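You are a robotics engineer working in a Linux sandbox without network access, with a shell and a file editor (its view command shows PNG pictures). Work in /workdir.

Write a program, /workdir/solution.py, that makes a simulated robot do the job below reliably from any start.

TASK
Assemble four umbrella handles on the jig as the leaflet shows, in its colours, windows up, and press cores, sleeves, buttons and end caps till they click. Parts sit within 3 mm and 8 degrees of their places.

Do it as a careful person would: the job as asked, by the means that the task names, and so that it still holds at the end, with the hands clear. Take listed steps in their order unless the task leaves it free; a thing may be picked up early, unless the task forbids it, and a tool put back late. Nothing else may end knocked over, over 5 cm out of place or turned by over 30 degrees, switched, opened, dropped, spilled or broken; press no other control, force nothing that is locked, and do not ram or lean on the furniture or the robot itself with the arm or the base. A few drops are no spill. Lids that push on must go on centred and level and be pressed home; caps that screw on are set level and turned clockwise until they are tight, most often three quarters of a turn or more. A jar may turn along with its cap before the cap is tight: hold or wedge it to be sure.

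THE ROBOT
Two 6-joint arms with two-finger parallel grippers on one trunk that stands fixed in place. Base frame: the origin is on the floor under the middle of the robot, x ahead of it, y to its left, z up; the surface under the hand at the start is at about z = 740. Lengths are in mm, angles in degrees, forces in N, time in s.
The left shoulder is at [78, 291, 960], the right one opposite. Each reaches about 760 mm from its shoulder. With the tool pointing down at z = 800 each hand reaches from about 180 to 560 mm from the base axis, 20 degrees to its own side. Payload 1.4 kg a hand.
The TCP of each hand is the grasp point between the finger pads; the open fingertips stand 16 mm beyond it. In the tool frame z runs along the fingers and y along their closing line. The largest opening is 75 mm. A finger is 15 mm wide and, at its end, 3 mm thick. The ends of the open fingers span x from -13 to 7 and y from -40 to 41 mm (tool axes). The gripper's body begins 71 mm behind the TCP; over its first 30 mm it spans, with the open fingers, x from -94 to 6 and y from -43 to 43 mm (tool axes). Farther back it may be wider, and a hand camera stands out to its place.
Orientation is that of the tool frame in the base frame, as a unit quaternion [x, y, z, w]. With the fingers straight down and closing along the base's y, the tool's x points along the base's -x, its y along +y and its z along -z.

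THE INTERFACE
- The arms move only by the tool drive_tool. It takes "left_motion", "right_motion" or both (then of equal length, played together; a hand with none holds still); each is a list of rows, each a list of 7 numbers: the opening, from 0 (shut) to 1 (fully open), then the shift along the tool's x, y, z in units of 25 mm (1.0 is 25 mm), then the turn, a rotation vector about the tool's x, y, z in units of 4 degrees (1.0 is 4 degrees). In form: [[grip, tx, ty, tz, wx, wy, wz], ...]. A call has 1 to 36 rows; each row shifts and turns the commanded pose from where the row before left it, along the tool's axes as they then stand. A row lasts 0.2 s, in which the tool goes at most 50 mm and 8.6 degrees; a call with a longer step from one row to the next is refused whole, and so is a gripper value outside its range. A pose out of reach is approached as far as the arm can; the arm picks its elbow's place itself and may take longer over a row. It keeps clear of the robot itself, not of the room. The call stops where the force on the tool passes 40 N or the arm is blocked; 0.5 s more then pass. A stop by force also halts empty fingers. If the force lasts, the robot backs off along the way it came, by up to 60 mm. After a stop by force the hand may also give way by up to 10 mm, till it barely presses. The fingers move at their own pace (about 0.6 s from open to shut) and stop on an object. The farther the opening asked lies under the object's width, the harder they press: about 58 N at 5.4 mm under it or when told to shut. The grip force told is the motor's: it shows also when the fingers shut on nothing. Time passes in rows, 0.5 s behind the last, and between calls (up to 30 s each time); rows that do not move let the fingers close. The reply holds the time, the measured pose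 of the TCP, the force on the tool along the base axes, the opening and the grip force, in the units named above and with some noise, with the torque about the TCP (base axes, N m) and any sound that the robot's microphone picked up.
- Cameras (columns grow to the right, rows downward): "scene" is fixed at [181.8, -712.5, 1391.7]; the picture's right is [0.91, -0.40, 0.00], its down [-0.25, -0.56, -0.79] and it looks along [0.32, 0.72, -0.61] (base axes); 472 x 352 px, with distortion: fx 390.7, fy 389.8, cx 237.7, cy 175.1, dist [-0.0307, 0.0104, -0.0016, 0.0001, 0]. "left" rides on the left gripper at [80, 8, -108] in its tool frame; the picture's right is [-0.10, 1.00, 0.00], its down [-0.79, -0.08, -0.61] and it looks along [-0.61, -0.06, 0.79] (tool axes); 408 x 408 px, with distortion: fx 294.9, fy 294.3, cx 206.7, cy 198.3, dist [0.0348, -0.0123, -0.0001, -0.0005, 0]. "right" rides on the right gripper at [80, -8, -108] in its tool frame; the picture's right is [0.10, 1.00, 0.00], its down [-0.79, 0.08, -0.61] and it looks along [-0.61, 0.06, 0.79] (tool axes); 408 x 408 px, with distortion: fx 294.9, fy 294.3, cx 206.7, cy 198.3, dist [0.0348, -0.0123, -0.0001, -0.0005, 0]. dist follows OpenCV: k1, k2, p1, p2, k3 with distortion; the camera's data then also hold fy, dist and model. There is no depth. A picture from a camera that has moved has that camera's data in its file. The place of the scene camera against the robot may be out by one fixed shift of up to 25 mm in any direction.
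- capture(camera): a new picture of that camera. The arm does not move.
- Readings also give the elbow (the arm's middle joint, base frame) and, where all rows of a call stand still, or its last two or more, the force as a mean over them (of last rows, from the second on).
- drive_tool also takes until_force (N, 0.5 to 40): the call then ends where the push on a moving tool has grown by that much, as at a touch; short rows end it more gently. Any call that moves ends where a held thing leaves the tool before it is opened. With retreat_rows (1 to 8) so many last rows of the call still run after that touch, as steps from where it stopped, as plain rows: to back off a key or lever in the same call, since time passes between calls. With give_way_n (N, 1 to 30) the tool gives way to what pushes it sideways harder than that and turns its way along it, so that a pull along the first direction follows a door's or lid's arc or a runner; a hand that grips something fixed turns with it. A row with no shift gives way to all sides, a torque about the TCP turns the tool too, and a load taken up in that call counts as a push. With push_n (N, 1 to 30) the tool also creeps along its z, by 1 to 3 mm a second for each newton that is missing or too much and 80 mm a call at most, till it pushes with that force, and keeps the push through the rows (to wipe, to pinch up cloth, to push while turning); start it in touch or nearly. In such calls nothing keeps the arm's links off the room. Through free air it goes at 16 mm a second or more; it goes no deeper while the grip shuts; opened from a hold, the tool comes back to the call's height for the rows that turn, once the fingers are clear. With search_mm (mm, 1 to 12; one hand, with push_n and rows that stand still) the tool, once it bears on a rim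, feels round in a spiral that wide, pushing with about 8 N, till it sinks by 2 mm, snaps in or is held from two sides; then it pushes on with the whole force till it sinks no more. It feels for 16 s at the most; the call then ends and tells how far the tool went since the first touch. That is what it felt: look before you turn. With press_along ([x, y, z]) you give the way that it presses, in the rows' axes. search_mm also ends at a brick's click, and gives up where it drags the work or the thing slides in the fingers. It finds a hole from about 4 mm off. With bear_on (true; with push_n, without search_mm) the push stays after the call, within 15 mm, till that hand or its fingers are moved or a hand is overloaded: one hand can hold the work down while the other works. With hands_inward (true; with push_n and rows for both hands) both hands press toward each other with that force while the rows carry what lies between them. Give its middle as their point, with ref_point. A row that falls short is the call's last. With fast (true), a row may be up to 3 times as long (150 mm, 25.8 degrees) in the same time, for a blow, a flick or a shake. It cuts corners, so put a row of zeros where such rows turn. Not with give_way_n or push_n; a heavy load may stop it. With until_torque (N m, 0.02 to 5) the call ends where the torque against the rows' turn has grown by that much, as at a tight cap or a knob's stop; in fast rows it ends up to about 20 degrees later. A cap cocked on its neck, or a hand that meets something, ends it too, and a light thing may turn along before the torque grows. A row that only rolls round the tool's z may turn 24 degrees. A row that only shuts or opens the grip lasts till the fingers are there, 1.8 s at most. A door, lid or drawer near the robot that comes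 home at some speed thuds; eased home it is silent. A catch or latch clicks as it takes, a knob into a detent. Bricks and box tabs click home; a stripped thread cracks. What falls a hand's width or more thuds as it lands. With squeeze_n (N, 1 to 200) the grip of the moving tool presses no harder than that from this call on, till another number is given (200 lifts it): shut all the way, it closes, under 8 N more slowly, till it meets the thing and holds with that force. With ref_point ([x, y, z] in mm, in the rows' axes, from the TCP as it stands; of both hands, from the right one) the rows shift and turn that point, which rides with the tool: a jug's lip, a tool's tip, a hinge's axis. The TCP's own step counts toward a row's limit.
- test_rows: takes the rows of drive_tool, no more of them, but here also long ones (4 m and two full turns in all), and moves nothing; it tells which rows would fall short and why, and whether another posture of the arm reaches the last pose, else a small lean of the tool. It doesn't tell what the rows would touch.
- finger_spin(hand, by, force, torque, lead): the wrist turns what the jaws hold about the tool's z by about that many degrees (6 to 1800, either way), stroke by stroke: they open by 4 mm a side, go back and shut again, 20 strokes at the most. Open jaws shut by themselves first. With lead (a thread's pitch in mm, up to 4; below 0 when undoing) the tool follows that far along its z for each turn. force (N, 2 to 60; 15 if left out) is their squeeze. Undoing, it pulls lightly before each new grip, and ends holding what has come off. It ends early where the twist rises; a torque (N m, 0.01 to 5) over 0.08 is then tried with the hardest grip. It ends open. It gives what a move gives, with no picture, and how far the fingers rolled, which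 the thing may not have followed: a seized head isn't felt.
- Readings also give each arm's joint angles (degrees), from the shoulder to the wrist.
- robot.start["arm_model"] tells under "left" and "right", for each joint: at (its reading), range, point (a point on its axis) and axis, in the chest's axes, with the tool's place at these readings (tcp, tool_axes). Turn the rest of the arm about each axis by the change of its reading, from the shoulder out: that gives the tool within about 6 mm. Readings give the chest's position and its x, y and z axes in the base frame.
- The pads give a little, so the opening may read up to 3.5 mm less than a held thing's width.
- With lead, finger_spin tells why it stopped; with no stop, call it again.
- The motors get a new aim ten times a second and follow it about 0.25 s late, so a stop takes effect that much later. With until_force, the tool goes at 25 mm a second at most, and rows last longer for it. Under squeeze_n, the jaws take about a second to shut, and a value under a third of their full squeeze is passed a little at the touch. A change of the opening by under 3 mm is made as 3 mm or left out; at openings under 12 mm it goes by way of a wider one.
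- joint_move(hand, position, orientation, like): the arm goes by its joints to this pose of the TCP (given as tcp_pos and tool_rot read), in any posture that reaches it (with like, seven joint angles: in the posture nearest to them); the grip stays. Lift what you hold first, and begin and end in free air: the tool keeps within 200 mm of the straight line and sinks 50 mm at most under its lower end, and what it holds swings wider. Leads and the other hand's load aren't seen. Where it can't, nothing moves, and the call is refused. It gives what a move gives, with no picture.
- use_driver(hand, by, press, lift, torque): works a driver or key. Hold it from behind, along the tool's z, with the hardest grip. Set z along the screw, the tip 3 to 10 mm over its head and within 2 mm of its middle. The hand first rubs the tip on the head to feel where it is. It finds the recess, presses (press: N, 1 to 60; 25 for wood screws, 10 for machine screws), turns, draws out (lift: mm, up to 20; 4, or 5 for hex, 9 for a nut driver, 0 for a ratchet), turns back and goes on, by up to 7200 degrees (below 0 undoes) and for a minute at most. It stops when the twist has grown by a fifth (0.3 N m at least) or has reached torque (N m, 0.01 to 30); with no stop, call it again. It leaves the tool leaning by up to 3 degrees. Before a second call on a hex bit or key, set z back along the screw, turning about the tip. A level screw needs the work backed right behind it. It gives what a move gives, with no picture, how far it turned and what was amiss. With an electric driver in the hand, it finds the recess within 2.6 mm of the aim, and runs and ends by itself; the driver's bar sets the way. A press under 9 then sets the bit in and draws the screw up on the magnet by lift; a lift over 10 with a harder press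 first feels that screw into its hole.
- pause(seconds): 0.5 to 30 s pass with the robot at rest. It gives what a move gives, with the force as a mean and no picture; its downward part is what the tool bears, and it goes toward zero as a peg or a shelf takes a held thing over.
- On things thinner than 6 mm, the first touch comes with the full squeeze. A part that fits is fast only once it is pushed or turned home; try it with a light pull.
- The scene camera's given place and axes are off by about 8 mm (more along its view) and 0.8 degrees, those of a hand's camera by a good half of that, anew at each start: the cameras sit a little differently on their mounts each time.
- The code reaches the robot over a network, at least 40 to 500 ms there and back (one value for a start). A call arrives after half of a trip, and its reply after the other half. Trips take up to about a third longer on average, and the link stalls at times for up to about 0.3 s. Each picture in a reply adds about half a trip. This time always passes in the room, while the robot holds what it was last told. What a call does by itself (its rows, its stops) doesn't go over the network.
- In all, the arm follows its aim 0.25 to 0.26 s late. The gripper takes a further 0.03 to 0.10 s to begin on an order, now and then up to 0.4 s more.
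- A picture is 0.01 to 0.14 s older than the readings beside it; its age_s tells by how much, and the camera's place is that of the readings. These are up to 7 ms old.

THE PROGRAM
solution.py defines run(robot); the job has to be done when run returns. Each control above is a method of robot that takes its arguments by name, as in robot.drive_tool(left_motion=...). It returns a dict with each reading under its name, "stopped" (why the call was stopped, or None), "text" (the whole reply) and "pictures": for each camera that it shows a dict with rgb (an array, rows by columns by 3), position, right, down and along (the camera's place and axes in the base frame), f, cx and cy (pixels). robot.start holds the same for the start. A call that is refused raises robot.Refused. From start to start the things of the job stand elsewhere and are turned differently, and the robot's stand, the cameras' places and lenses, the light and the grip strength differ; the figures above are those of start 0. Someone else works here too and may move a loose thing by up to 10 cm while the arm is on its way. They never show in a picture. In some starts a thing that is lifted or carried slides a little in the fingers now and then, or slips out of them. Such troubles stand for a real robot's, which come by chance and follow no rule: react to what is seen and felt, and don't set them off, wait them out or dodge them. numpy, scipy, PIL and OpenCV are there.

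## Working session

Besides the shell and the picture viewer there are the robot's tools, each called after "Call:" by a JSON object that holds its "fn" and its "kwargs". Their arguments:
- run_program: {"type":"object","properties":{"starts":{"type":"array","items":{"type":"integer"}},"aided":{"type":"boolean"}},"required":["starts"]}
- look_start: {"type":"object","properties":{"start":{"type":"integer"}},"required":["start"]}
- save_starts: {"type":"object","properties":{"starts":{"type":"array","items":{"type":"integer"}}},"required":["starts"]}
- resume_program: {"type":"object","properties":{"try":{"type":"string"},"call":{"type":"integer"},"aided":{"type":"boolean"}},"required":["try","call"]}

Start 0 reads:
time_s: 0.0
left_tcp_pos: [288.9, 165.0, 976.4]
left_tool_rot: [0.002, 1.0, -0.005, -0.003]
left_force: [-0.7, -0.1, -0.6]
left_wrist_torque: [-0.03, 0.05, 0.01]
left_finger_gap: 74.9
left_grasp_force: 0.0
left_joint angles: [26.0, 7.0, 0.0, 98.0, 75.0, 89.3, 25.8]
left_elbow: [107.1, 276.9, 1222.0]
right_tcp_pos: [315.3, -97.8, 977.5]
right_tool_rot: [-0.005, 1.0, 0.003, -0.006]
right_force: [-0.8, 0.1, 0.4]
right_wrist_torque: [0.01, 0.01, 0.02]
right_finger_gap: 74.9
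right_grasp_force: 0.0
right_joint angles: [33.8, 20.2, 0.0, 81.4, 78.8, 89.3, 33.2]
right_elbow: [152.0, -238.2, 1208.0]
chest position: [-0.1, -0.1, 960.0]
chest axes: [[1.0, 0.0, 0.0], [0.0, 1.0, 0.0], [0.0, 0.0, 1.0]]
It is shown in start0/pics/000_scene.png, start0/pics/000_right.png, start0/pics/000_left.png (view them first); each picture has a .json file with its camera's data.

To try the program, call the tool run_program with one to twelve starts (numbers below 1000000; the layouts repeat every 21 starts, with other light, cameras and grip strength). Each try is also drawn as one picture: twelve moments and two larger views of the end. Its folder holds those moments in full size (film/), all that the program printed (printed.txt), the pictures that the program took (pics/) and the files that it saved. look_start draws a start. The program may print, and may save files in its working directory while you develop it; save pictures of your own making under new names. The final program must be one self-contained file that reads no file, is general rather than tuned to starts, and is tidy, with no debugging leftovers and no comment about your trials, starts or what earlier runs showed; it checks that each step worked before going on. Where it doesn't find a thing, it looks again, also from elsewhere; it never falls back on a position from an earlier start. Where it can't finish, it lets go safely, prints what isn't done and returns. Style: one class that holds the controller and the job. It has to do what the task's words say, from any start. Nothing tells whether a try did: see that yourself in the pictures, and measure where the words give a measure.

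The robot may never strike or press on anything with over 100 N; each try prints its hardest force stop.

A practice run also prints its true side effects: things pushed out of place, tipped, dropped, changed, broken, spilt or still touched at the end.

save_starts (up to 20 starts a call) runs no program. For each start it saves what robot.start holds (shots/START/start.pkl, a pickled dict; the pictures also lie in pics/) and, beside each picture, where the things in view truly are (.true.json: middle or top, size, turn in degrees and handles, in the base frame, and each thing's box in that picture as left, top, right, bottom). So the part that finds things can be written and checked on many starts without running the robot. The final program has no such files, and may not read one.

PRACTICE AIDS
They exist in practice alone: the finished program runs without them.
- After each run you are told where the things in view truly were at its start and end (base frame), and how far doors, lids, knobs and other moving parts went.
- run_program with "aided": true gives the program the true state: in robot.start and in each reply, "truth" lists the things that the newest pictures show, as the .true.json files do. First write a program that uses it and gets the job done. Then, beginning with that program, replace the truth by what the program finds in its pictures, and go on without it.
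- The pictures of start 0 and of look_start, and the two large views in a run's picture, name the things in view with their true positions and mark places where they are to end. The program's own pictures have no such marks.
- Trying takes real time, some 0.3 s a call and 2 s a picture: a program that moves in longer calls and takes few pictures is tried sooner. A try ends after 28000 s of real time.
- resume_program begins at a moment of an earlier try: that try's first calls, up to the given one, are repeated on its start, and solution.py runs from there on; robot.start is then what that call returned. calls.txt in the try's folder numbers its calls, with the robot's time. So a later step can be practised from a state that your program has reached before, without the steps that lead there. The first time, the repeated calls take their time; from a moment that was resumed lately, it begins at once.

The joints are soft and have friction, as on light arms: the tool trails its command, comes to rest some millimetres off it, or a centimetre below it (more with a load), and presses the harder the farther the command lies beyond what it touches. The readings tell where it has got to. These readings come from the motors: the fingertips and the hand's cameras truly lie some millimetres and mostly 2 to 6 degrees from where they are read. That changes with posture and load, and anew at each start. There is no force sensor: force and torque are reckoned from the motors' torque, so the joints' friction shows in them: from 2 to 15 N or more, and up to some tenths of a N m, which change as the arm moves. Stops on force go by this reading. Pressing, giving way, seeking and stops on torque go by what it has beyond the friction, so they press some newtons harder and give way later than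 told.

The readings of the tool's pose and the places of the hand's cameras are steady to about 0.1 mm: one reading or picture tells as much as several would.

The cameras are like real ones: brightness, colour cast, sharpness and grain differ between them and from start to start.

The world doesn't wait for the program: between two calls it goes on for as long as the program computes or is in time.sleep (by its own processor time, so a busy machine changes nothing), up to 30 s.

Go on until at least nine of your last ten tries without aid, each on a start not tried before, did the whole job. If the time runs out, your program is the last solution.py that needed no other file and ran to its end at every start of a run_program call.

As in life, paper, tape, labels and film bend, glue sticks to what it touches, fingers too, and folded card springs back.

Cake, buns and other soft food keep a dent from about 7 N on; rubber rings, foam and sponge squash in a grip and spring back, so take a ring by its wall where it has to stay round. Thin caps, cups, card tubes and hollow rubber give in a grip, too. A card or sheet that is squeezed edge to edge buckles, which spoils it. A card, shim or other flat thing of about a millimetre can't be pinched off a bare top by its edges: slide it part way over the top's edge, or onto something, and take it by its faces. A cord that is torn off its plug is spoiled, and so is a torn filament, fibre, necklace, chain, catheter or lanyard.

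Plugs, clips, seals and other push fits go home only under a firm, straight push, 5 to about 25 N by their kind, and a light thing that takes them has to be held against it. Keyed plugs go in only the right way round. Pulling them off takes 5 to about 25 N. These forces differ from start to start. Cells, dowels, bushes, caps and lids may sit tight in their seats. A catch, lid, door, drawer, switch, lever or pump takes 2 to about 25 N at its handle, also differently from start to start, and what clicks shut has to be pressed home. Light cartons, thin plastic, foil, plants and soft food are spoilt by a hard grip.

```bash
cd /workdir; ls -laR . | head -50; for f in start0/pics/*.json; do echo $f; cat $f; echo; done; nproc; python3 -V
```

```text
.:
total 16
drwxr-xr-x  4 agent agent 4096 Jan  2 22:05 .
drwxr-xr-x 22 root  root  4096 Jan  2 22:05 ..
drwxr-xr-x  2 agent agent 4096 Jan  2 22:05 pics
drwxr-xr-x  3 agent agent 4096 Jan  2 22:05 start0

./pics:
total 8
drwxr-xr-x 2 agent agent 4096 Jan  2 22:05 .
drwxr-xr-x 4 agent agent 4096 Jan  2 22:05 ..

./start0:
total 12
drwxr-xr-x 3 agent agent 4096 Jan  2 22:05 .
drwxr-xr-x 4 agent agent 4096 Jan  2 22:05 ..
drwxr-xr-x 2 agent agent 4096 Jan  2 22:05 pics

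./start0/pics:
total 760
drwxr-xr-x 2 agent agent   4096 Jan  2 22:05 .
drwxr-xr-x 3 agent agent   4096 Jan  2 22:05 ..
-rw-r--r-- 1 agent agent    275 Jan  1  1970 000_left.json
-rw-r--r-- 1 agent agent 220621 Jan  1  1970 000_left.png
-rw-r--r-- 1 agent agent    275 Jan  1  1970 000_right.json
-rw-r--r-- 1 agent agent 251835 Jan  1  1970 000_right.png
-rw-r--r-- 1 agent agent    275 Jan  1  1970 000_scene.json
-rw-r--r-- 1 agent agent 279820 Jan  1  1970 000_scene.png
start0/pics/000_left.json
{"position": [210.6, 174.3, 1084.8], "right": [0.102, 0.9947, -0.0122], "down": [0.79, -0.0736, 0.6086], "along": [0.6045, -0.0717, -0.7934], "f": 294.9, "cx": 206.7, "cy": 198.3, "fy": 294.3, "dist": [0.0348, -0.0123, -0.0001, -0.0005, 0], "model": "radial", "age_s": 0.021}
start0/pics/000_right.json
{"position": [236.4, -107.5, 1086.2], "right": [-0.1058, 0.9943, 0.0073], "down": [0.7942, 0.08, 0.6023], "along": [0.5983, 0.0696, -0.7982], "f": 294.9, "cx": 206.7, "cy": 198.3, "fy": 294.3, "dist": [0.0348, -0.0123, -0.0001, -0.0005, 0], "model": "radial", "age_s": 0.025}
start0/pics/000_scene.json
{"position": [181.8, -712.5, 1391.7], "right": [0.9144, -0.4048, 0.0], "down": [-0.2475, -0.5591, -0.7913], "along": [0.3203, 0.7236, -0.6114], "f": 390.7, "cx": 237.7, "cy": 175.1, "fy": 389.8, "dist": [-0.0307, 0.0104, -0.0016, 0.0001, 0], "model": "radial", "age_s": 0.04}
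2
Python 3.13.15
```

View /workdir/start0/pics/000_scene.png

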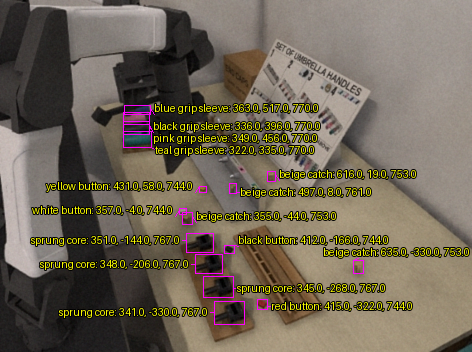

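View /workdir/start0/pics/000_right.png

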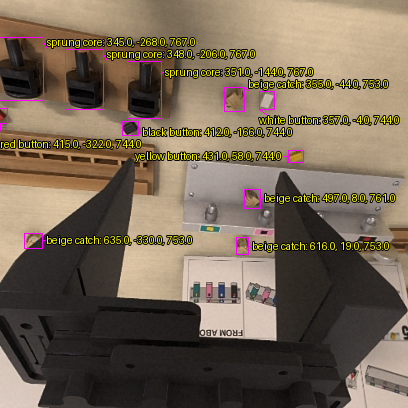

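View /workdir/start0/pics/000_left.png

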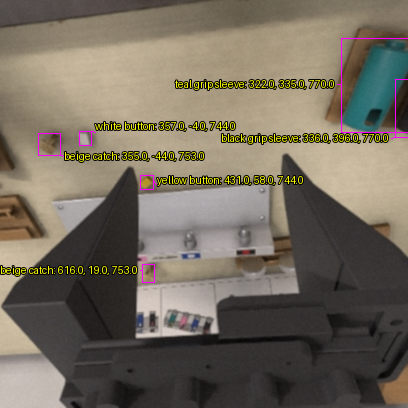

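Call:
{"fn": "save_starts", "kwargs": {"starts": [0,1,2,3,4,5,6,7,8,9,10,11,12,13,14,15,16,17,18,19]}}

```text
shots/0: start.pkl, pics/000_scene.true.json, pics/000_right.true.json, pics/000_left.true.json
shots/1: start.pkl, pics/000_scene.true.json, pics/000_right.true.json, pics/000_left.true.json
shots/2: start.pkl, pics/000_scene.true.json, pics/000_right.true.json, pics/000_left.true.json
shots/3: start.pkl, pics/000_scene.true.json, pics/000_right.true.json, pics/000_left.true.json
shots/4: start.pkl, pics/000_scene.true.json, pics/000_right.true.json, pics/000_left.true.json
shots/5: start.pkl, pics/000_scene.true.json, pics/000_right.true.json, pics/000_left.true.json
shots/6: start.pkl, pics/000_scene.true.json, pics/000_right.true.json, pics/000_left.true.json
shots/7: start.pkl, pics/000_scene.true.json, pics/000_right.true.json, pics/000_left.true.json
shots/8: start.pkl, pics/000_scene.true.json, pics/000_right.true.json, pics/000_left.true.json
shots/9: start.pkl, pics/000_scene.true.json, pics/000_right.true.json, pics/000_left.true.json
shots/10: start.pkl, pics/000_scene.true.json, pics/000_right.true.json, pics/000_left.true.json
shots/11: start.pkl, pics/000_scene.true.json, pics/000_right.true.json, pics/000_left.true.json
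shots/12: start.pkl, pics/000_scene.true.json, pics/000_right.true.json, pics/000_left.true.json
shots/13: start.pkl, pics/000_scene.true.json, pics/000_right.true.json, pics/000_left.true.json
shots/14: start.pkl, pics/000_scene.true.json, pics/000_right.true.json, pics/000_left.true.json
shots/15: start.pkl, pics/000_scene.true.json, pics/000_right.true.json, pics/000_left.true.json
shots/16: start.pkl, pics/000_scene.true.json, pics/000_right.true.json, pics/000_left.true.json
shots/17: start.pkl, pics/000_scene.true.json, pics/000_right.true.json, pics/000_left.true.json
shots/18: start.pkl, pics/000_scene.true.json, pics/000_right.true.json, pics/000_left.true.json
shots/19: start.pkl, pics/000_scene.true.json, pics/000_right.true.json, pics/000_left.true.json
```

Call:
{"fn": "look_start", "kwargs": {"start": 1}}

```text
time_s: 0.0
left_tcp_pos: [327.4, 221.4, 976.8]
left_tool_rot: [0.002, 1.0, -0.002, 0.002]
left_force: [0.5, 0.1, 0.5]
left_wrist_torque: [-0.02, 0.0, -0.02]
left_finger_gap: 75.0
left_grasp_force: 0.1
left_joint angles: [14.1, 10.4, 0.0, 93.9, 75.4, 89.9, 14.0]
left_elbow: [126.2, 283.0, 1220.1]
right_tcp_pos: [269.1, -35.8, 977.4]
right_tool_rot: [-0.007, 1.0, 0.002, 0.002]
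right_force: [-0.8, 0.6, 0.1]
right_wrist_torque: [-0.01, 0.01, 0.03]
right_finger_gap: 75.0
right_grasp_force: 0.0
right_joint angles: [46.3, 20.7, 0.0, 80.6, 78.5, 90.0, 45.5]
right_elbow: [138.0, -218.0, 1207.1]
chest position: [0.2, -0.1, 960.0]
chest axes: [[1.0, 0.0, 0.0], [0.0, 1.0, 0.0], [0.0, 0.0, 1.0]]
pictures: runs/002_start1/pics/000_scene.png, runs/002_start1/pics/000_right.png, runs/002_start1/pics/000_left.png
```

```bash
cd /workdir; ls -R shots/0 runs; cat shots/0/pics/000_scene.true.json; echo; cat shots/0/pics/000_right.true.json; python3 -c "
import pickle
d=pickle.load(open('shots/0/start.pkl','rb'))
for k,v in d.items():
    if k=='pictures':
        for c,p in v.items(): print(c,{a:(b if a!='rgb' else b.shape) for a,b in p.items()})
    else: print(k,repr(v))
"; pip list 2>/dev/null
```

```text
runs:
002_start1

runs/002_start1:
pics

runs/002_start1/pics:
000_left.json
000_left.png
000_right.json
000_right.png
000_scene.json
000_scene.png

shots/0:
pics
start.pkl

shots/0/pics:
000_left.json
000_left.png
000_left.true.json
000_right.json
000_right.png
000_right.true.json
000_scene.json
000_scene.png
000_scene.true.json
{"time_s": 0.0, "things": [{"name": "beige catch", "centre": [616.0, 19.0, 753.0], "size": [17.0, 23.0, 26.0], "yaw": 52.0, "tilt": 0, "foot_top_z": [740.0, 766.0], "box": [267, 171, 275, 181]}, {"name": "beige catch", "centre": [355.0, -44.0, 753.0], "size": [17.0, 23.0, 26.0], "yaw": -135.0, "tilt": 0, "foot_top_z": [740.0, 766.0], "box": [182, 212, 192, 224]}, {"name": "beige catch", "centre": [635.0, -330.0, 753.0], "size": [17.0, 23.0, 26.0], "yaw": -26.0, "tilt": 0, "foot_top_z": [740.0, 766.0], "box": [353, 260, 363, 273]}, {"name": "beige catch", "centre": [497.0, 8.0, 761.0], "size": [17.0, 23.0, 26.0], "yaw": 150.0, "tilt":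 0, "foot_top_z": [748.0, 774.0], "box": [229, 183, 236, 193]}, {"name": "sprung core", "centre": [351.0, -144.0, 767.0], "size": [34.0, 34.0, 54.0], "yaw": 177.0, "tilt": 90, "foot_top_z": [750.0, 784.0], "box": [186, 233, 213, 252]}, {"name": "sprung core", "centre": [348.0, -206.0, 767.0], "size": [34.0, 34.0, 54.0], "yaw": 177.0, "tilt": 90, "foot_top_z": [750.0, 784.0], "box": [195, 254, 222, 273]}, {"name": "sprung core", "centre": [345.0, -268.0, 767.0], "size": [34.0, 34.0, 54.0], "yaw": 177.0, "tilt": 90, "foot_top_z": [750.0, 784.0], "box": [203, 276, 233, 297]}, {"name": "sprung core", "centre": [341.0, -330.0, 767.0], "size": [34.0, 34.0, 54.0], "yaw": 177.0, "tilt": 90, "foot_top_z": [750.0, 784.0], "box": [214, 301, 244, 324]}, {"name": "black grip sleeve", "centre": [336.0, 396.0, 770.0], "size": [40.0, 39.0, 84.0], "yaw": 167.0, "tilt": 90, "foot_top_z": [750.0, 790.0], "box": [123, 121, 149, 134]}, {"name": "blue grip sleeve", "centre": [363.0, 517.0, 770.0], "size": [40.0, 39.0, 84.0], "yaw": 167.0, "tilt": 90, "foot_top_z": [750.0, 790.0], "box": [124, 105, 150, 114]}, {"name": "pink grip sleeve", "centre": [349.0, 456.0, 770.0], "size": [40.0, 39.0, 84.0], "yaw": 167.0, "tilt": 90, "foot_top_z": [750.0, 790.0], "box": [123, 112, 149, 124]}, {"name": "teal grip sleeve", "centre": [322.0, 335.0, 770.0], "size": [40.0, 39.0, 84.0], "yaw": 167.0, "tilt": 90, "foot_top_z": [750.0, 790.0], "box": [123, 131, 151, 147]}, {"name": "red button", "centre": [415.0, -322.0, 744.0], "size": [17.0, 12.0, 8.0], "yaw": -58.0, "tilt": 180, "foot_top_z": [740.0, 749.0], "box": [257, 299, 267, 309]}, {"name": "white button", "centre": [357.0, -4.0, 744.0], "size": [17.0, 12.0, 8.0], "yaw": 171.0, "tilt": 0, "foot_top_z": [740.0, 749.0], "box": [179, 208, 186, 214]}, {"name":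 "black button", "centre": [412.0, -166.0, 744.0], "size": [17.0, 12.0, 8.0], "yaw": 124.0, "tilt": 0, "foot_top_z": [740.0, 749.0], "box": [224, 245, 234, 253]}, {"name": "yellow button", "centre": [431.0, 58.0, 744.0], "size": [17.0, 12.0, 8.0], "yaw": -56.0, "tilt": 0, "foot_top_z": [740.0, 749.0], "box": [199, 186, 206, 192]}]}
{"time_s": 0.0, "things": [{"name": "beige catch", "centre": [616.0, 19.0, 753.0], "size": [17.0, 23.0, 26.0], "yaw": 52.0, "tilt": 0, "foot_top_z": [740.0, 766.0], "box": [236, 237, 248, 254]}, {"name": "beige catch", "centre": [355.0, -44.0, 753.0], "size": [17.0, 23.0, 26.0], "yaw": -135.0, "tilt": 0, "foot_top_z": [740.0, 766.0], "box": [224, 87, 244, 111]}, {"name": "beige catch", "centre": [635.0, -330.0, 753.0], "size": [17.0, 23.0, 26.0], "yaw": -26.0, "tilt": 0, "foot_top_z": [740.0, 766.0], "box": [24, 233, 42, 248]}, {"name": "beige catch", "centre": [497.0, 8.0, 761.0], "size": [17.0, 23.0, 26.0], "yaw": 150.0, "tilt": 0, "foot_top_z": [748.0, 774.0], "box": [244, 189, 260, 208]}, {"name": "sprung core", "centre": [351.0, -144.0, 767.0], "size": [34.0, 34.0, 54.0], "yaw": 177.0, "tilt": 90, "foot_top_z": [750.0, 784.0], "box": [127, 61, 161, 118]}, {"name": "sprung core", "centre": [348.0, -206.0, 767.0], "size": [34.0, 34.0, 54.0], "yaw": 177.0, "tilt": 90, "foot_top_z": [750.0, 784.0], "box": [65, 49, 103, 109]}, {"name": "sprung core", "centre": [345.0, -268.0, 767.0], "size": [34.0, 34.0, 54.0], "yaw": 177.0, "tilt": 90, "foot_top_z": [750.0, 784.0], "box": [-3, 37, 43, 100]}, {"name": "sprung core", "centre": [341.0, -330.0, 767.0], "size": [34.0, 34.0, 54.0], "yaw": 177.0, "tilt": 90, "foot_top_z": [750.0, 784.0]}, {"name": "black grip sleeve", "centre": [336.0, 396.0, 770.0], "size": [40.0, 39.0, 84.0], "yaw": 167.0, "tilt":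 90, "foot_top_z": [750.0, 790.0]}, {"name": "blue grip sleeve", "centre": [363.0, 517.0, 770.0], "size": [40.0, 39.0, 84.0], "yaw": 167.0, "tilt": 90, "foot_top_z": [750.0, 790.0]}, {"name": "pink grip sleeve", "centre": [349.0, 456.0, 770.0], "size": [40.0, 39.0, 84.0], "yaw": 167.0, "tilt": 90, "foot_top_z": [750.0, 790.0]}, {"name": "teal grip sleeve", "centre": [322.0, 335.0, 770.0], "size": [40.0, 39.0, 84.0], "yaw": 167.0, "tilt": 90, "foot_top_z": [750.0, 790.0]}, {"name": "red button", "centre": [415.0, -322.0, 744.0], "size": [17.0, 12.0, 8.0], "yaw": -58.0, "tilt": 180, "foot_top_z": [740.0, 749.0], "box": [-5, 108, 7, 123]}, {"name": "white button", "centre": [357.0, -4.0, 744.0], "size": [17.0, 12.0, 8.0], "yaw": 171.0, "tilt": 0, "foot_top_z": [740.0, 749.0], "box": [259, 91, 274, 109]}, {"name": "black button", "centre": [412.0, -166.0, 744.0], "size": [17.0, 12.0, 8.0], "yaw": 124.0, "tilt": 0, "foot_top_z": [740.0, 749.0], "box": [122, 121, 138, 135]}, {"name": "yellow button", "centre": [431.0, 58.0, 744.0], "size": [17.0, 12.0, 8.0], "yaw": -56.0, "tilt": 0, "foot_top_z": [740.0, 749.0], "box": [288, 150, 303, 162]}]}stopped None
text 'time_s: 0.0\nleft_tcp_pos: [288.9, 165.0, 976.4]\nleft_tool_rot: [0.002, 1.0, -0.005, -0.003]\nleft_force: [-0.7, -0.1, -0.6]\nleft_wrist_torque: [-0.03, 0.05, 0.01]\nleft_finger_gap: 74.9\nleft_grasp_force: 0.0\nleft_joint angles: [26.0, 7.0, 0.0, 98.0, 75.0, 89.3, 25.8]\nleft_elbow: [107.1, 276.9, 1222.0]\nright_tcp_pos: [315.3, -97.8, 977.5]\nright_tool_rot: [-0.005, 1.0, 0.003, -0.006]\nright_force: [-0.8, 0.1, 0.4]\nright_wrist_torque: [0.01, 0.01, 0.02]\nright_finger_gap: 74.9\nright_grasp_force: 0.0\nright_joint angles: [33.8, 20.2, 0.0, 81.4, 78.8, 89.3, 33.2]\nright_elbow: [152.0, -238.2, 1208.0]\nchest position: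 [-0.1, -0.1, 960.0]\nchest axes: [[1.0, 0.0, 0.0], [0.0, 1.0, 0.0], [0.0, 0.0, 1.0]]'
time_s 0.0
left_tcp_pos [288.9, 165.0, 976.4]
left_tool_rot [0.002, 1.0, -0.005, -0.003]
left_force [-0.7, -0.1, -0.6]
left_wrist_torque [-0.03, 0.05, 0.01]
left_finger_gap 74.9
left_grasp_force 0.0
left_joint angles [26.0, 7.0, 0.0, 98.0, 75.0, 89.3, 25.8]
left_elbow [107.1, 276.9, 1222.0]
right_tcp_pos [315.3, -97.8, 977.5]
right_tool_rot [-0.005, 1.0, 0.003, -0.006]
right_force [-0.8, 0.1, 0.4]
right_wrist_torque [0.01, 0.01, 0.02]
right_finger_gap 74.9
right_grasp_force 0.0
right_joint angles [33.8, 20.2, 0.0, 81.4, 78.8, 89.3, 33.2]
right_elbow [152.0, -238.2, 1208.0]
chest position [-0.1, -0.1, 960.0]
chest axes [[1.0, 0.0, 0.0], [0.0, 1.0, 0.0], [0.0, 0.0, 1.0]]
scene {'position': array([ 181.8, -712.5, 1391.7]), 'right': array([ 0.9144, -0.4048,  0.    ]), 'down': array([-0.2475, -0.5591, -0.7913]), 'along': array([ 0.3203,  0.7236, -0.6114]), 'f': 390.7, 'cx': 237.7, 'cy': 175.1, 'fy': 389.8, 'dist': array([-0.0307,  0.0104, -0.0016,  0.0001,  0.    ]), 'model': 'radial', 'age_s': 0.04, 'rgb': (352, 472, 3)}
right {'position': array([ 236.4, -107.5, 1086.2]), 'right': array([-0.1058,  0.9943,  0.0073]), 'down': array([0.7942, 0.08  , 0.6023]), 'along': array([ 0.5983,  0.0696, -0.7982]), 'f': 294.9, 'cx': 206.7, 'cy': 198.3, 'fy': 294.3, 'dist': array([ 0.0348, -0.0123, -0.0001, -0.0005,  0.    ]), 'model': 'radial', 'age_s': 0.025, 'rgb': (408, 408, 3)}
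left {'position': array([ 210.6,  174.3, 1084.8]), 'right': array([ 0.102 ,  0.9947, -0.0122]), 'down': array([ 0.79  , -0.0736,  0.6086]), 'along': array([ 0.6045, -0.0717, -0.7934]), 'f': 294.9, 'cx': 206.7, 'cy': 198.3, 'fy': 294.3, 'dist': array([ 0.0348, -0.0123, -0.0001, -0.0005,  0.    ]), 'model': 'radial', 'age_s': 0.021, 'rgb': (408, 408, 3)}
arm_model {'left': {'at': [25.97, 7.03, 0.0, 98.02, 74.96, 89.3, 25.81], 'range': [[-148.0, 173.0], [-88.0, 118.0], [0.0, 0.0], [2.0, 175.0], [-88.0, 88.0], [2.0, 178.0], [-118.0, 118.0]], 'point': [[60.0, 300.0, -40.9], [78.0, 291.2, 0.0], [78.0, 291.2, 0.0], [107.0, 277.1, 262.0], [333.7, 166.6, 256.4], [369.2, 149.4, 182.4], [333.5, 166.3, 147.1]], 'axis': [[0.0, 0.0, -1.0], [0.4379, 0.899, 0.0], [0.0, 0.0, 0.0], [0.4379, 0.899, 0.0], [0.4379, 0.899, 0.0], [0.899, -0.4379, -0.0001], [0.0055, 0.011, 0.9999]], 'slides': [False, False, False, False, False, False, False], 'tcp': [288.8, 165.0, 16.3], 'tool_axes': [[-1.0, 0.0029, 0.0054], [0.0029, 0.9999, -0.011], [-0.0055, -0.011, -0.9999]]}, 'right': {'at': [33.79, 20.19, 0.0, 81.42, 78.8, 89.26, 33.19], 'range': [[-148.0, 173.0], [-88.0, 118.0], [0.0, 0.0], [2.0, 175.0], [-88.0, 88.0], [2.0, 178.0], [-118.0, 118.0]], 'point': [[60.0, -300.0, -40.9], [76.6, -288.9, 0.0], [76.6, -288.9, 0.0], [152.3, -238.2, 247.8], [361.8, -98.0, 257.2], [394.2, -76.3, 183.0], [360.9, -98.1, 147.9]], 'axis': [[0.0, 0.0, 1.0], [-0.5561, 0.8311, 0.0], [0.0, 0.0, 0.0], [-0.5561, 0.8311, 0.0], [-0.5561, 0.8311, 0.0], [-0.8311, -0.5561, 0.0072], [-0.0131, 0.0067, -0.9999]], 'slides': [False, False, False, False, False, False, False], 'tcp': [315.2, -97.7, 17.5], 'tool_axes': [[-0.9999, -0.0105, 0.0131], [-0.0104, 0.9999, 0.0068], [-0.0131, 0.0067, -0.9999]]}}
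```

View /workdir/tmp/a.png

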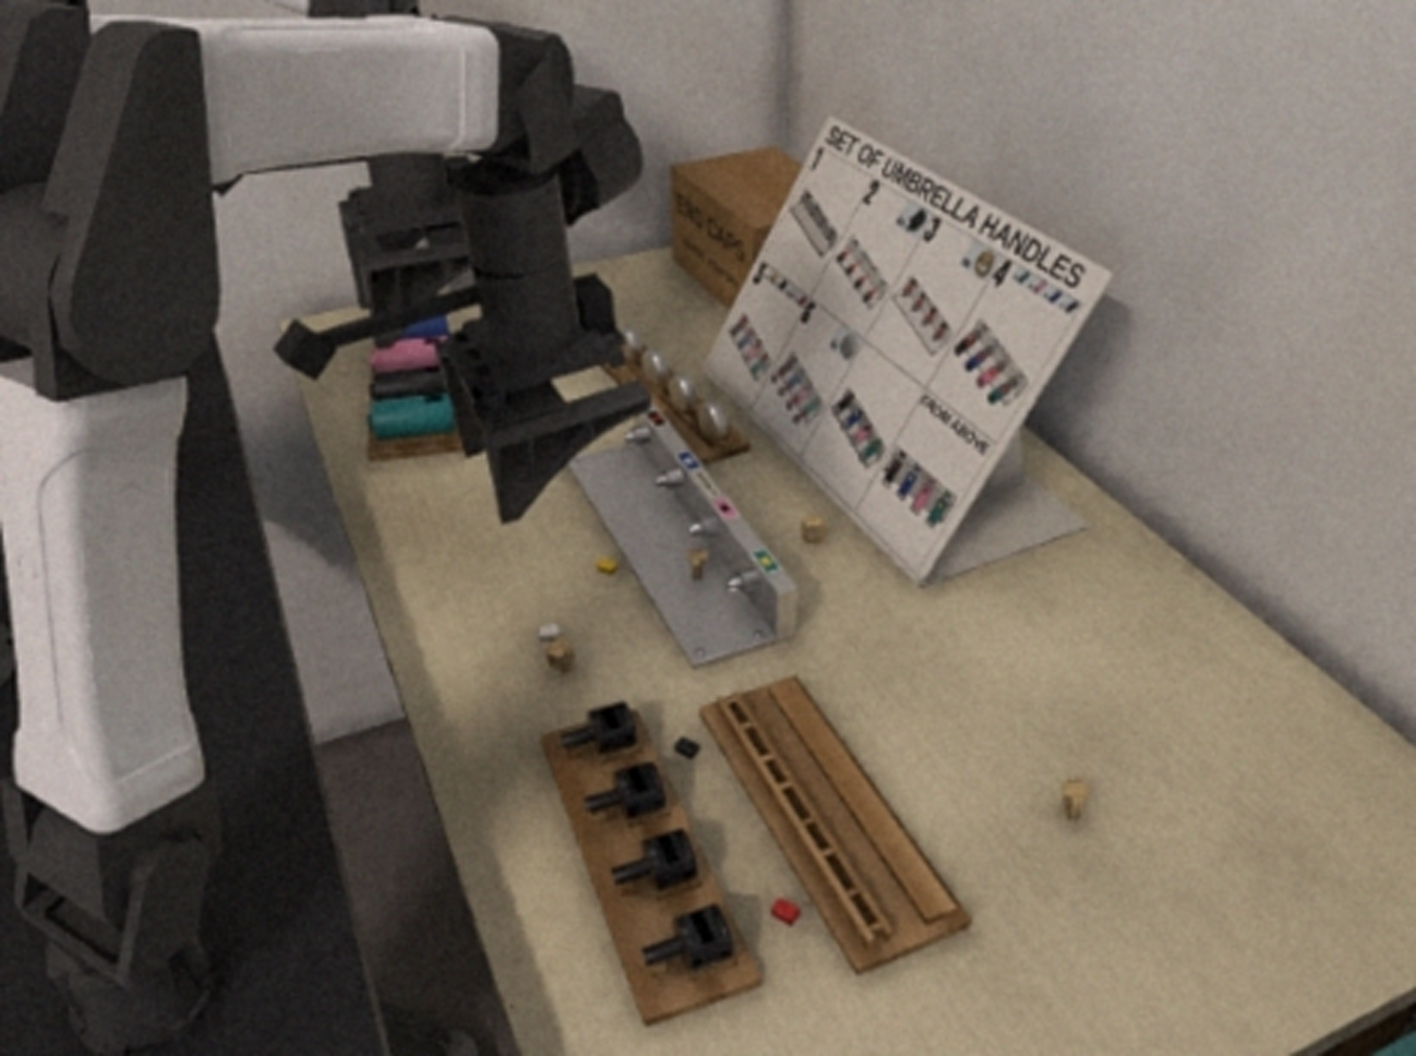

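View /workdir/tmp/b.png

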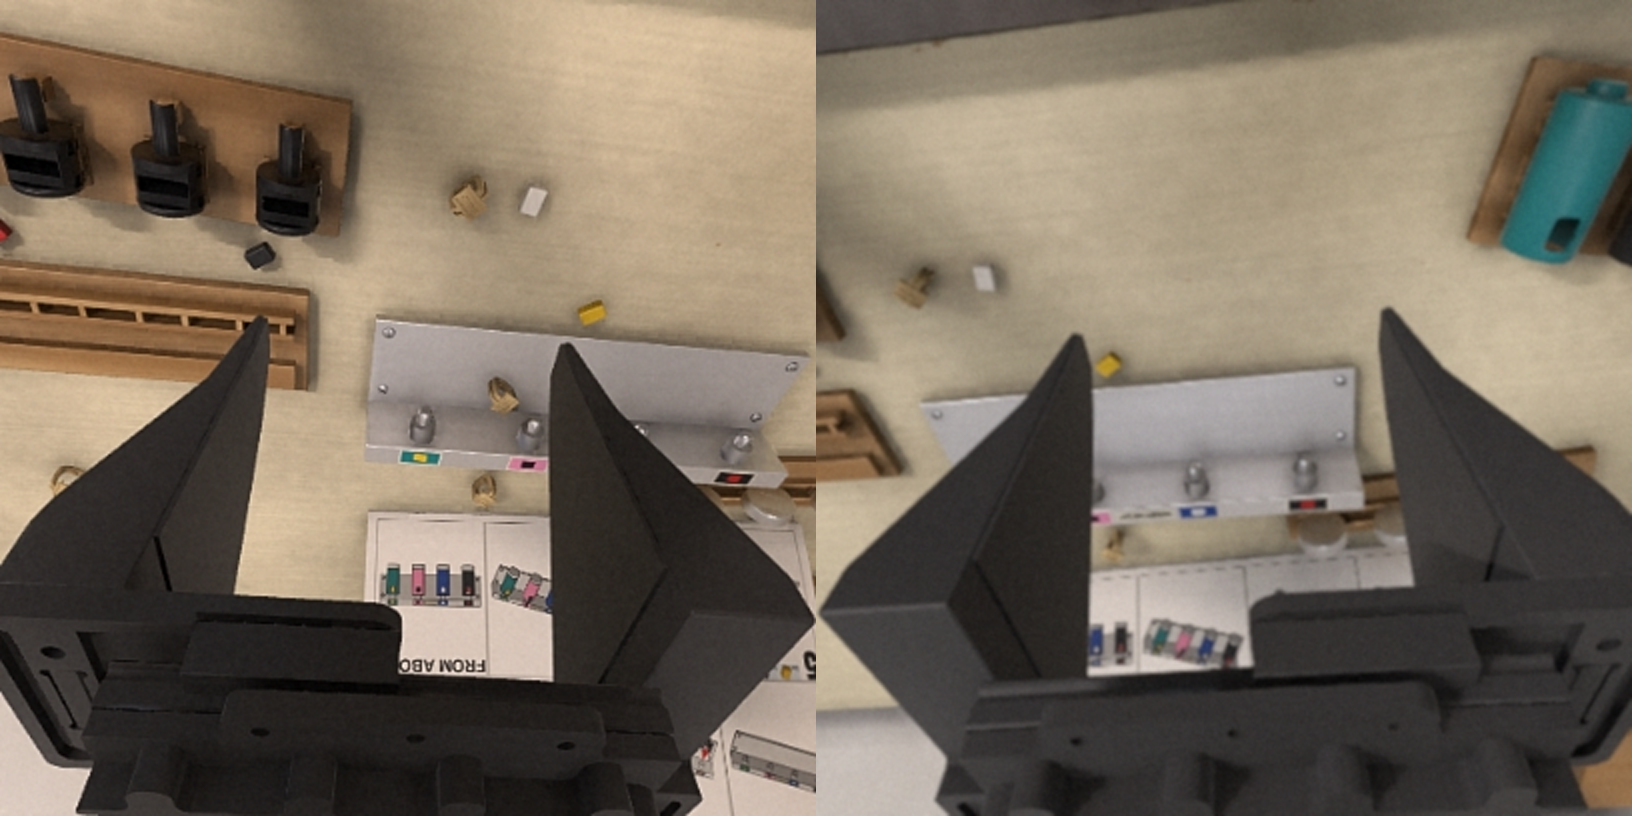

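View /workdir/tmp/c.png

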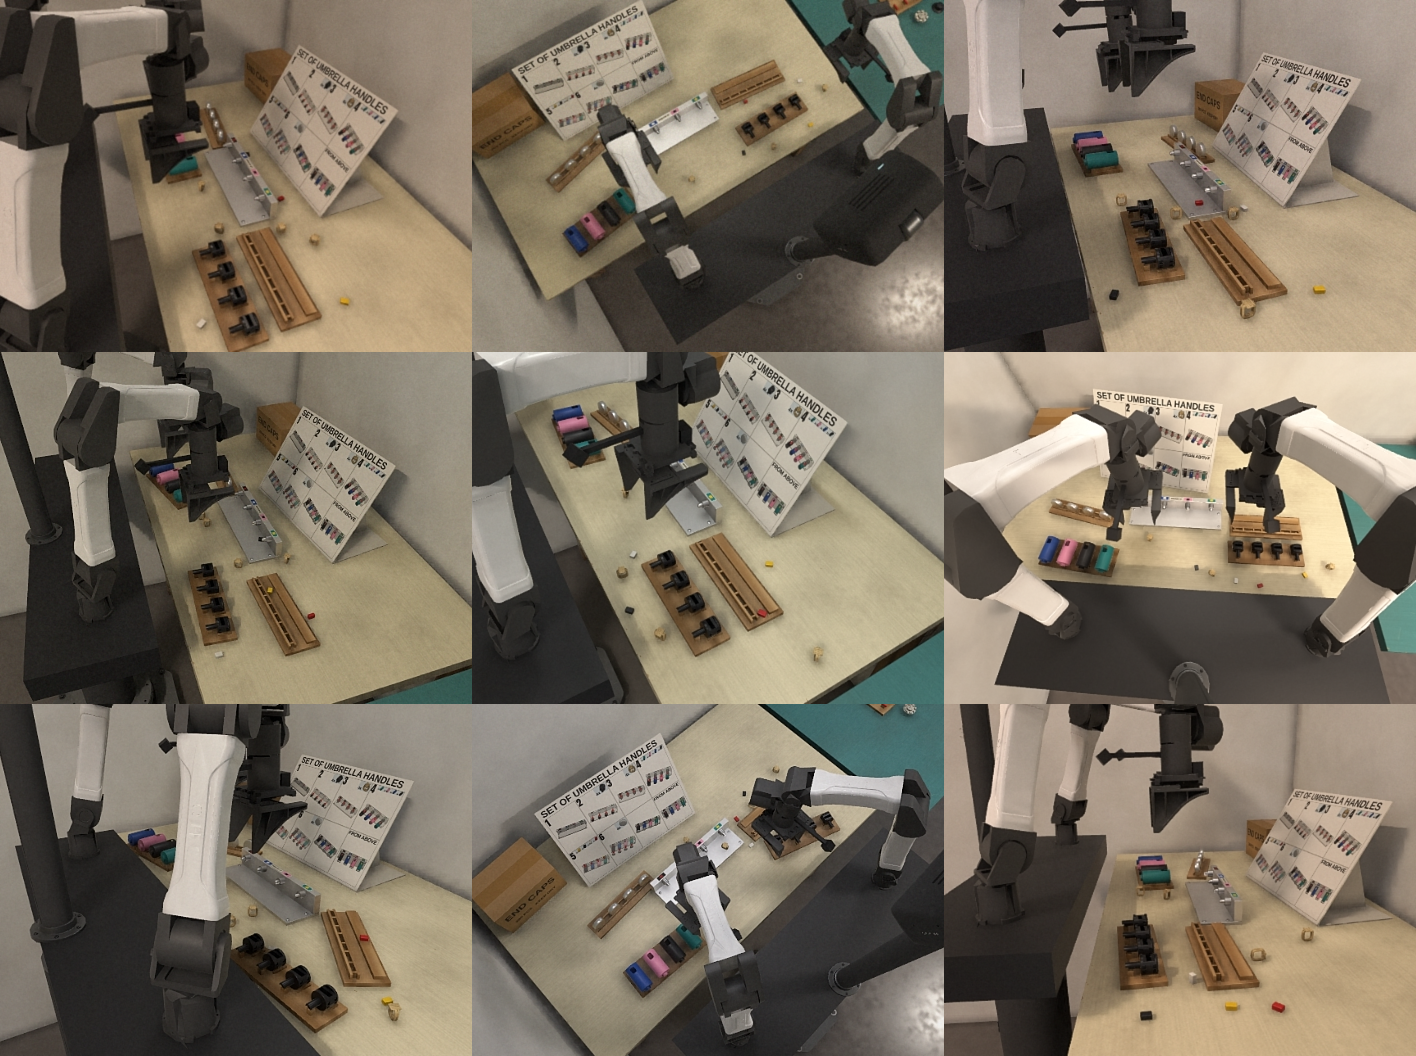

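```bash
cd /workdir; cat > tr.py <<'E'
import json,sys
for s in sys.argv[1:]:
    th={}
    for c in ['scene','right','left']:
        for t in json.load(open(f'shots/{s}/pics/000_{c}.true.json'))['things']:
            th[(t['name'],tuple(t['centre']))]=t
    print('start',s)
    for k in sorted(th):
        t=th[k]; print('  ',t['name'],t['centre'],t['size'],t['yaw'],t['tilt'],t.get('foot_top_z'),{a:b for a,b in t.items() if a not in('name','centre','size','yaw','tilt','foot_top_z','box')})
E
python3 tr.py 1 2 3 6 8
```

```text
start 1
   beige catch [398.0, -38.0, 753.0] [17.0, 23.0, 26.0] -128.0 0 [740.0, 766.0] {}
   beige catch [402.0, 122.0, 753.0] [17.0, 23.0, 26.0] -38.0 0 [740.0, 766.0] {}
   beige catch [533.0, -87.0, 753.0] [17.0, 23.0, 26.0] 83.0 0 [740.0, 766.0] {}
   beige catch [588.0, -144.0, 753.0] [17.0, 23.0, 26.0] 40.0 0 [740.0, 766.0] {}
   black grip sleeve [365.0, 267.0, 770.0] [40.0, 39.0, 84.0] -178.0 90 [750.0, 790.0] {}
   blue grip sleeve [361.0, 391.0, 770.0] [40.0, 39.0, 84.0] -178.0 90 [750.0, 790.0] {}
   end cap [520.0, 375.0, 770.0] [40.0, 40.0, 13.0] -152.0 90 [750.0, 790.0] {}
   pink grip sleeve [363.0, 329.0, 770.0] [40.0, 39.0, 84.0] -178.0 90 [750.0, 790.0] {}
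   red button [581.0, 18.0, 744.0] [17.0, 12.0, 8.0] 13.0 0 [740.0, 749.0] {}
   sprung core [360.0, -104.0, 767.0] [34.0, 34.0, 54.0] -179.0 90 [750.0, 784.0] {}
   sprung core [361.0, -166.0, 767.0] [34.0, 34.0, 54.0] -179.0 90 [750.0, 784.0] {}
   sprung core [362.0, -228.0, 767.0] [34.0, 34.0, 54.0] -179.0 90 [750.0, 784.0] {}
   sprung core [363.0, -290.0, 767.0] [34.0, 34.0, 54.0] -179.0 90 [750.0, 784.0] {}
   teal grip sleeve [367.0, 205.0, 770.0] [40.0, 39.0, 84.0] -178.0 90 [750.0, 790.0] {}
   white button [296.0, -248.0, 744.0] [17.0, 12.0, 8.0] 32.0 0 [740.0, 749.0] {}
   yellow button [571.0, -297.0, 744.0] [17.0, 12.0, 8.0] 143.0 0 [740.0, 749.0] {}
start 2
   beige catch [276.0, -138.0, 753.0] [17.0, 23.0, 26.0] 50.0 0 [740.0, 766.0] {}
   beige catch [322.0, 145.0, 753.0] [17.0, 23.0, 26.0] 174.0 0 [740.0, 766.0] {}
   beige catch [357.0, -399.0, 753.0] [17.0, 23.0, 26.0] -108.0 0 [740.0, 766.0] {}
   beige catch [459.0, 314.0, 753.0] [17.0, 23.0, 26.0] -30.0 0 [740.0, 766.0] {}
   black button [310.0, -46.0, 744.0] [17.0, 12.0, 8.0] -22.0 0 [740.0, 749.0] {}
   black grip sleeve [356.0, 423.0, 770.0] [40.0, 39.0, 84.0] -173.0 90 [750.0, 790.0] {}
   blue grip sleeve [340.0, 546.0, 770.0] [40.0, 39.0, 84.0] -173.0 90 [750.0, 790.0] {}
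   pink grip sleeve [348.0, 484.0, 770.0] [40.0, 39.0, 84.0] -173.0 90 [750.0, 790.0] {}
   red button [455.0, -147.0, 748.0] [17.0, 12.0, 8.0] -66.0 90 [740.0, 757.0] {}
   sprung core [359.0, -283.0, 767.0] [34.0, 34.0, 54.0] 180.0 90 [750.0, 784.0] {}
   sprung core [359.0, -221.0, 767.0] [34.0, 34.0, 54.0] 180.0 90 [750.0, 784.0] {}
   sprung core [359.0, -159.0, 767.0] [34.0, 34.0, 54.0] -180.0 90 [750.0, 784.0] {}
   sprung core [359.0, -97.0, 767.0] [34.0, 34.0, 54.0] 180.0 90 [750.0, 784.0] {}
   teal grip sleeve [364.0, 362.0, 770.0] [40.0, 39.0, 84.0] -173.0 90 [750.0, 790.0] {}
   white button [425.0, -346.0, 744.0] [17.0, 12.0, 8.0] 71.0 0 [740.0, 749.0] {}
   yellow button [275.0, -289.0, 744.0] [17.0, 12.0, 8.0] 82.0 0 [740.0, 749.0] {}
start 3
   beige catch [287.0, -27.0, 753.0] [17.0, 23.0, 26.0] 81.0 0 [740.0, 766.0] {}
   beige catch [378.0, -124.0, 753.0] [17.0, 23.0, 26.0] 81.0 0 [740.0, 766.0] {}
   beige catch [382.0, -437.0, 753.0] [17.0, 23.0, 26.0] -85.0 0 [740.0, 766.0] {}
   beige catch [486.0, -165.0, 753.0] [17.0, 23.0, 26.0] 92.0 0 [740.0, 766.0] {}
   black button [211.0, -330.0, 744.0] [17.0, 12.0, 8.0] 62.0 0 [740.0, 749.0] {}
   black grip sleeve [277.0, 247.0, 770.0] [40.0, 39.0, 84.0] -178.0 90 [750.0, 790.0] {}
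   blue grip sleeve [273.0, 371.0, 770.0] [40.0, 39.0, 84.0] -178.0 90 [750.0, 790.0] {}
   pink grip sleeve [275.0, 309.0, 770.0] [40.0, 39.0, 84.0] -178.0 90 [750.0, 790.0] {}
   red button [440.0, -94.0, 752.0] [17.0, 12.0, 8.0] -6.0 0 [748.0, 757.0] {}
   sprung core [291.0, -291.0, 767.0] [34.0, 34.0, 54.0] 175.0 90 [750.0, 784.0] {}
   sprung core [297.0, -230.0, 767.0] [34.0, 34.0, 54.0] 175.0 90 [750.0, 784.0] {}
   sprung core [303.0, -168.0, 767.0] [34.0, 34.0, 54.0] 175.0 90 [750.0, 784.0] {}
   sprung core [309.0, -106.0, 767.0] [34.0, 34.0, 54.0] 175.0 90 [750.0, 784.0] {}
   teal grip sleeve [279.0, 185.0, 770.0] [40.0, 39.0, 84.0] -178.0 90 [750.0, 790.0] {}
   white button [525.0, -135.0, 744.0] [17.0, 12.0, 8.0] 97.0 0 [740.0, 749.0] {}
   yellow button [511.0, -423.0, 744.0] [17.0, 12.0, 8.0] 164.0 0 [740.0, 749.0] {}
start 6
   beige catch [242.0, -58.0, 753.0] [17.0, 23.0, 26.0] 148.0 0 [740.0, 766.0] {}
   beige catch [285.0, -432.0, 753.0] [17.0, 23.0, 26.0] 160.0 0 [740.0, 766.0] {}
   beige catch [350.0, 148.0, 753.0] [17.0, 23.0, 26.0] 65.0 0 [740.0, 766.0] {}
   beige catch [614.0, -215.0, 753.0] [17.0, 23.0, 26.0] 101.0 0 [740.0, 766.0] {}
   black button [260.0, -10.0, 744.0] [17.0, 12.0, 8.0] 13.0 0 [740.0, 749.0] {}
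   black grip sleeve [266.0, 342.0, 770.0] [40.0, 39.0, 84.0] 174.0 90 [750.0, 790.0] {}
   blue grip sleeve [278.0, 465.0, 770.0] [40.0, 39.0, 84.0] 174.0 90 [750.0, 790.0] {}
   pink grip sleeve [272.0, 404.0, 770.0] [40.0, 39.0, 84.0] 174.0 90 [750.0, 790.0] {}
   red button [214.0, -207.0, 744.0] [17.0, 12.0, 8.0] -72.0 0 [740.0, 749.0] {}
   sprung core [320.0, -325.0, 767.0] [34.0, 34.0, 54.0] -180.0 90 [750.0, 784.0] {}
   sprung core [320.0, -263.0, 767.0] [34.0, 34.0, 54.0] -180.0 90 [750.0, 784.0] {}
   sprung core [320.0, -201.0, 767.0] [34.0, 34.0, 54.0] -180.0 90 [750.0, 784.0] {}
   sprung core [320.0, -139.0, 767.0] [34.0, 34.0, 54.0] -180.0 90 [750.0, 784.0] {}
   teal grip sleeve [260.0, 280.0, 770.0] [40.0, 39.0, 84.0] 174.0 90 [750.0, 790.0] {}
   white button [225.0, -133.0, 744.0] [17.0, 12.0, 8.0] 170.0 0 [740.0, 749.0] {}
   yellow button [256.0, -351.0, 744.0] [17.0, 12.0, 8.0] -152.0 0 [740.0, 749.0] {}
start 8
   beige catch [479.0, -80.0, 761.0] [17.0, 23.0, 26.0] -69.0 0 [748.0, 774.0] {}
   beige catch [563.0, -411.0, 753.0] [17.0, 23.0, 26.0] 110.0 0 [740.0, 766.0] {}
   beige catch [583.0, -8.0, 753.0] [17.0, 23.0, 26.0] -94.0 0 [740.0, 766.0] {}
   black grip sleeve [347.0, 264.0, 770.0] [40.0, 39.0, 84.0] 176.0 90 [750.0, 790.0] {}
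   blue grip sleeve [355.0, 388.0, 770.0] [40.0, 39.0, 84.0] 176.0 90 [750.0, 790.0] {}
   end cap [561.0, 368.0, 770.0] [40.0, 40.0, 13.0] -144.0 90 [750.0, 790.0] {}
   end cap [565.0, 306.0, 770.0] [40.0, 40.0, 13.0] -144.0 90 [750.0, 790.0] {}
   end cap [568.0, 244.0, 770.0] [40.0, 40.0, 13.0] -144.0 90 [750.0, 790.0] {}
   pink grip sleeve [351.0, 326.0, 770.0] [40.0, 39.0, 84.0] 176.0 90 [750.0, 790.0] {}
   red button [528.0, -183.0, 744.0] [17.0, 12.0, 8.0] 174.0 0 [740.0, 749.0] {}
   sprung core [307.0, -381.0, 767.0] [34.0, 34.0, 54.0] 162.0 90 [750.0, 784.0] {}
   sprung core [327.0, -323.0, 767.0] [34.0, 34.0, 54.0] 162.0 90 [750.0, 784.0] {}
   sprung core [347.0, -264.0, 767.0] [34.0, 34.0, 54.0] 162.0 90 [750.0, 784.0] {}
   sprung core [366.0, -205.0, 767.0] [34.0, 34.0, 54.0] 162.0 90 [750.0, 784.0] {}
   teal grip sleeve [343.0, 202.0, 770.0] [40.0, 39.0, 84.0] 176.0 90 [750.0, 790.0] {}
   white button [428.0, -149.0, 744.0] [17.0, 12.0, 8.0] 84.0 0 [740.0, 749.0] {}
```

View /workdir/runs/002_start1/pics/000_scene.png

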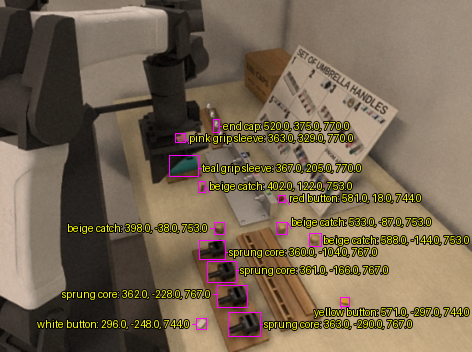

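```bash
cd /workdir; cat > solution.py <<'E'
import numpy as np, os, sys, time, pickle
from scipy.spatial.transform import Rotation as Rot
DOWN=np.diag([-1.,1,-1])
def ori(yaw=0,pitch=0,roll=0):
    return Rot.from_euler('z',yaw,degrees=True).as_matrix()@Rot.from_euler('y',-pitch,degrees=True).as_matrix()@DOWN@Rot.from_euler('z',roll,degrees=True).as_matrix()
def run(robot):
    print(os.getcwd(), os.listdir('.'), os.path.exists('/workdir/tr.py'))
    print([a for a in dir(robot) if not a.startswith('_')])
    print(robot.start.keys())
    for t in robot.start.get('truth',[]): print(t)
    def jm(h,p,R):
        t=time.time()
        try:
            r=robot.joint_move(hand=h,position=list(map(float,p)),orientation=Rot.from_matrix(R).as_quat().tolist())
            print('JM',p,time.time()-t,r['text'])
        except robot.Refused as e: print('refused',p,e)
    def cap(c):
        t=time.time(); r=robot.capture(camera=c); print('cap',time.time()-t,r['text'],r.keys())
    jm('left',[330,400,980],ori(0,0))
    cap('left')
    for p in [[520,100,930],[560,0,900],[600,0,950],[600,90,950],[600,180,950],[600,180,880],[600,90,880],[600,0,880]]:
        jm('right',p,ori(10,35)); cap('right')
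    t=time.time()
    r=robot.drive_tool(right_motion=[[1,0,0,-1,0,0,0]]*4)
    print(time.time()-t,r['text'],r['pictures'].keys())
E
```

```text
(no output)
```

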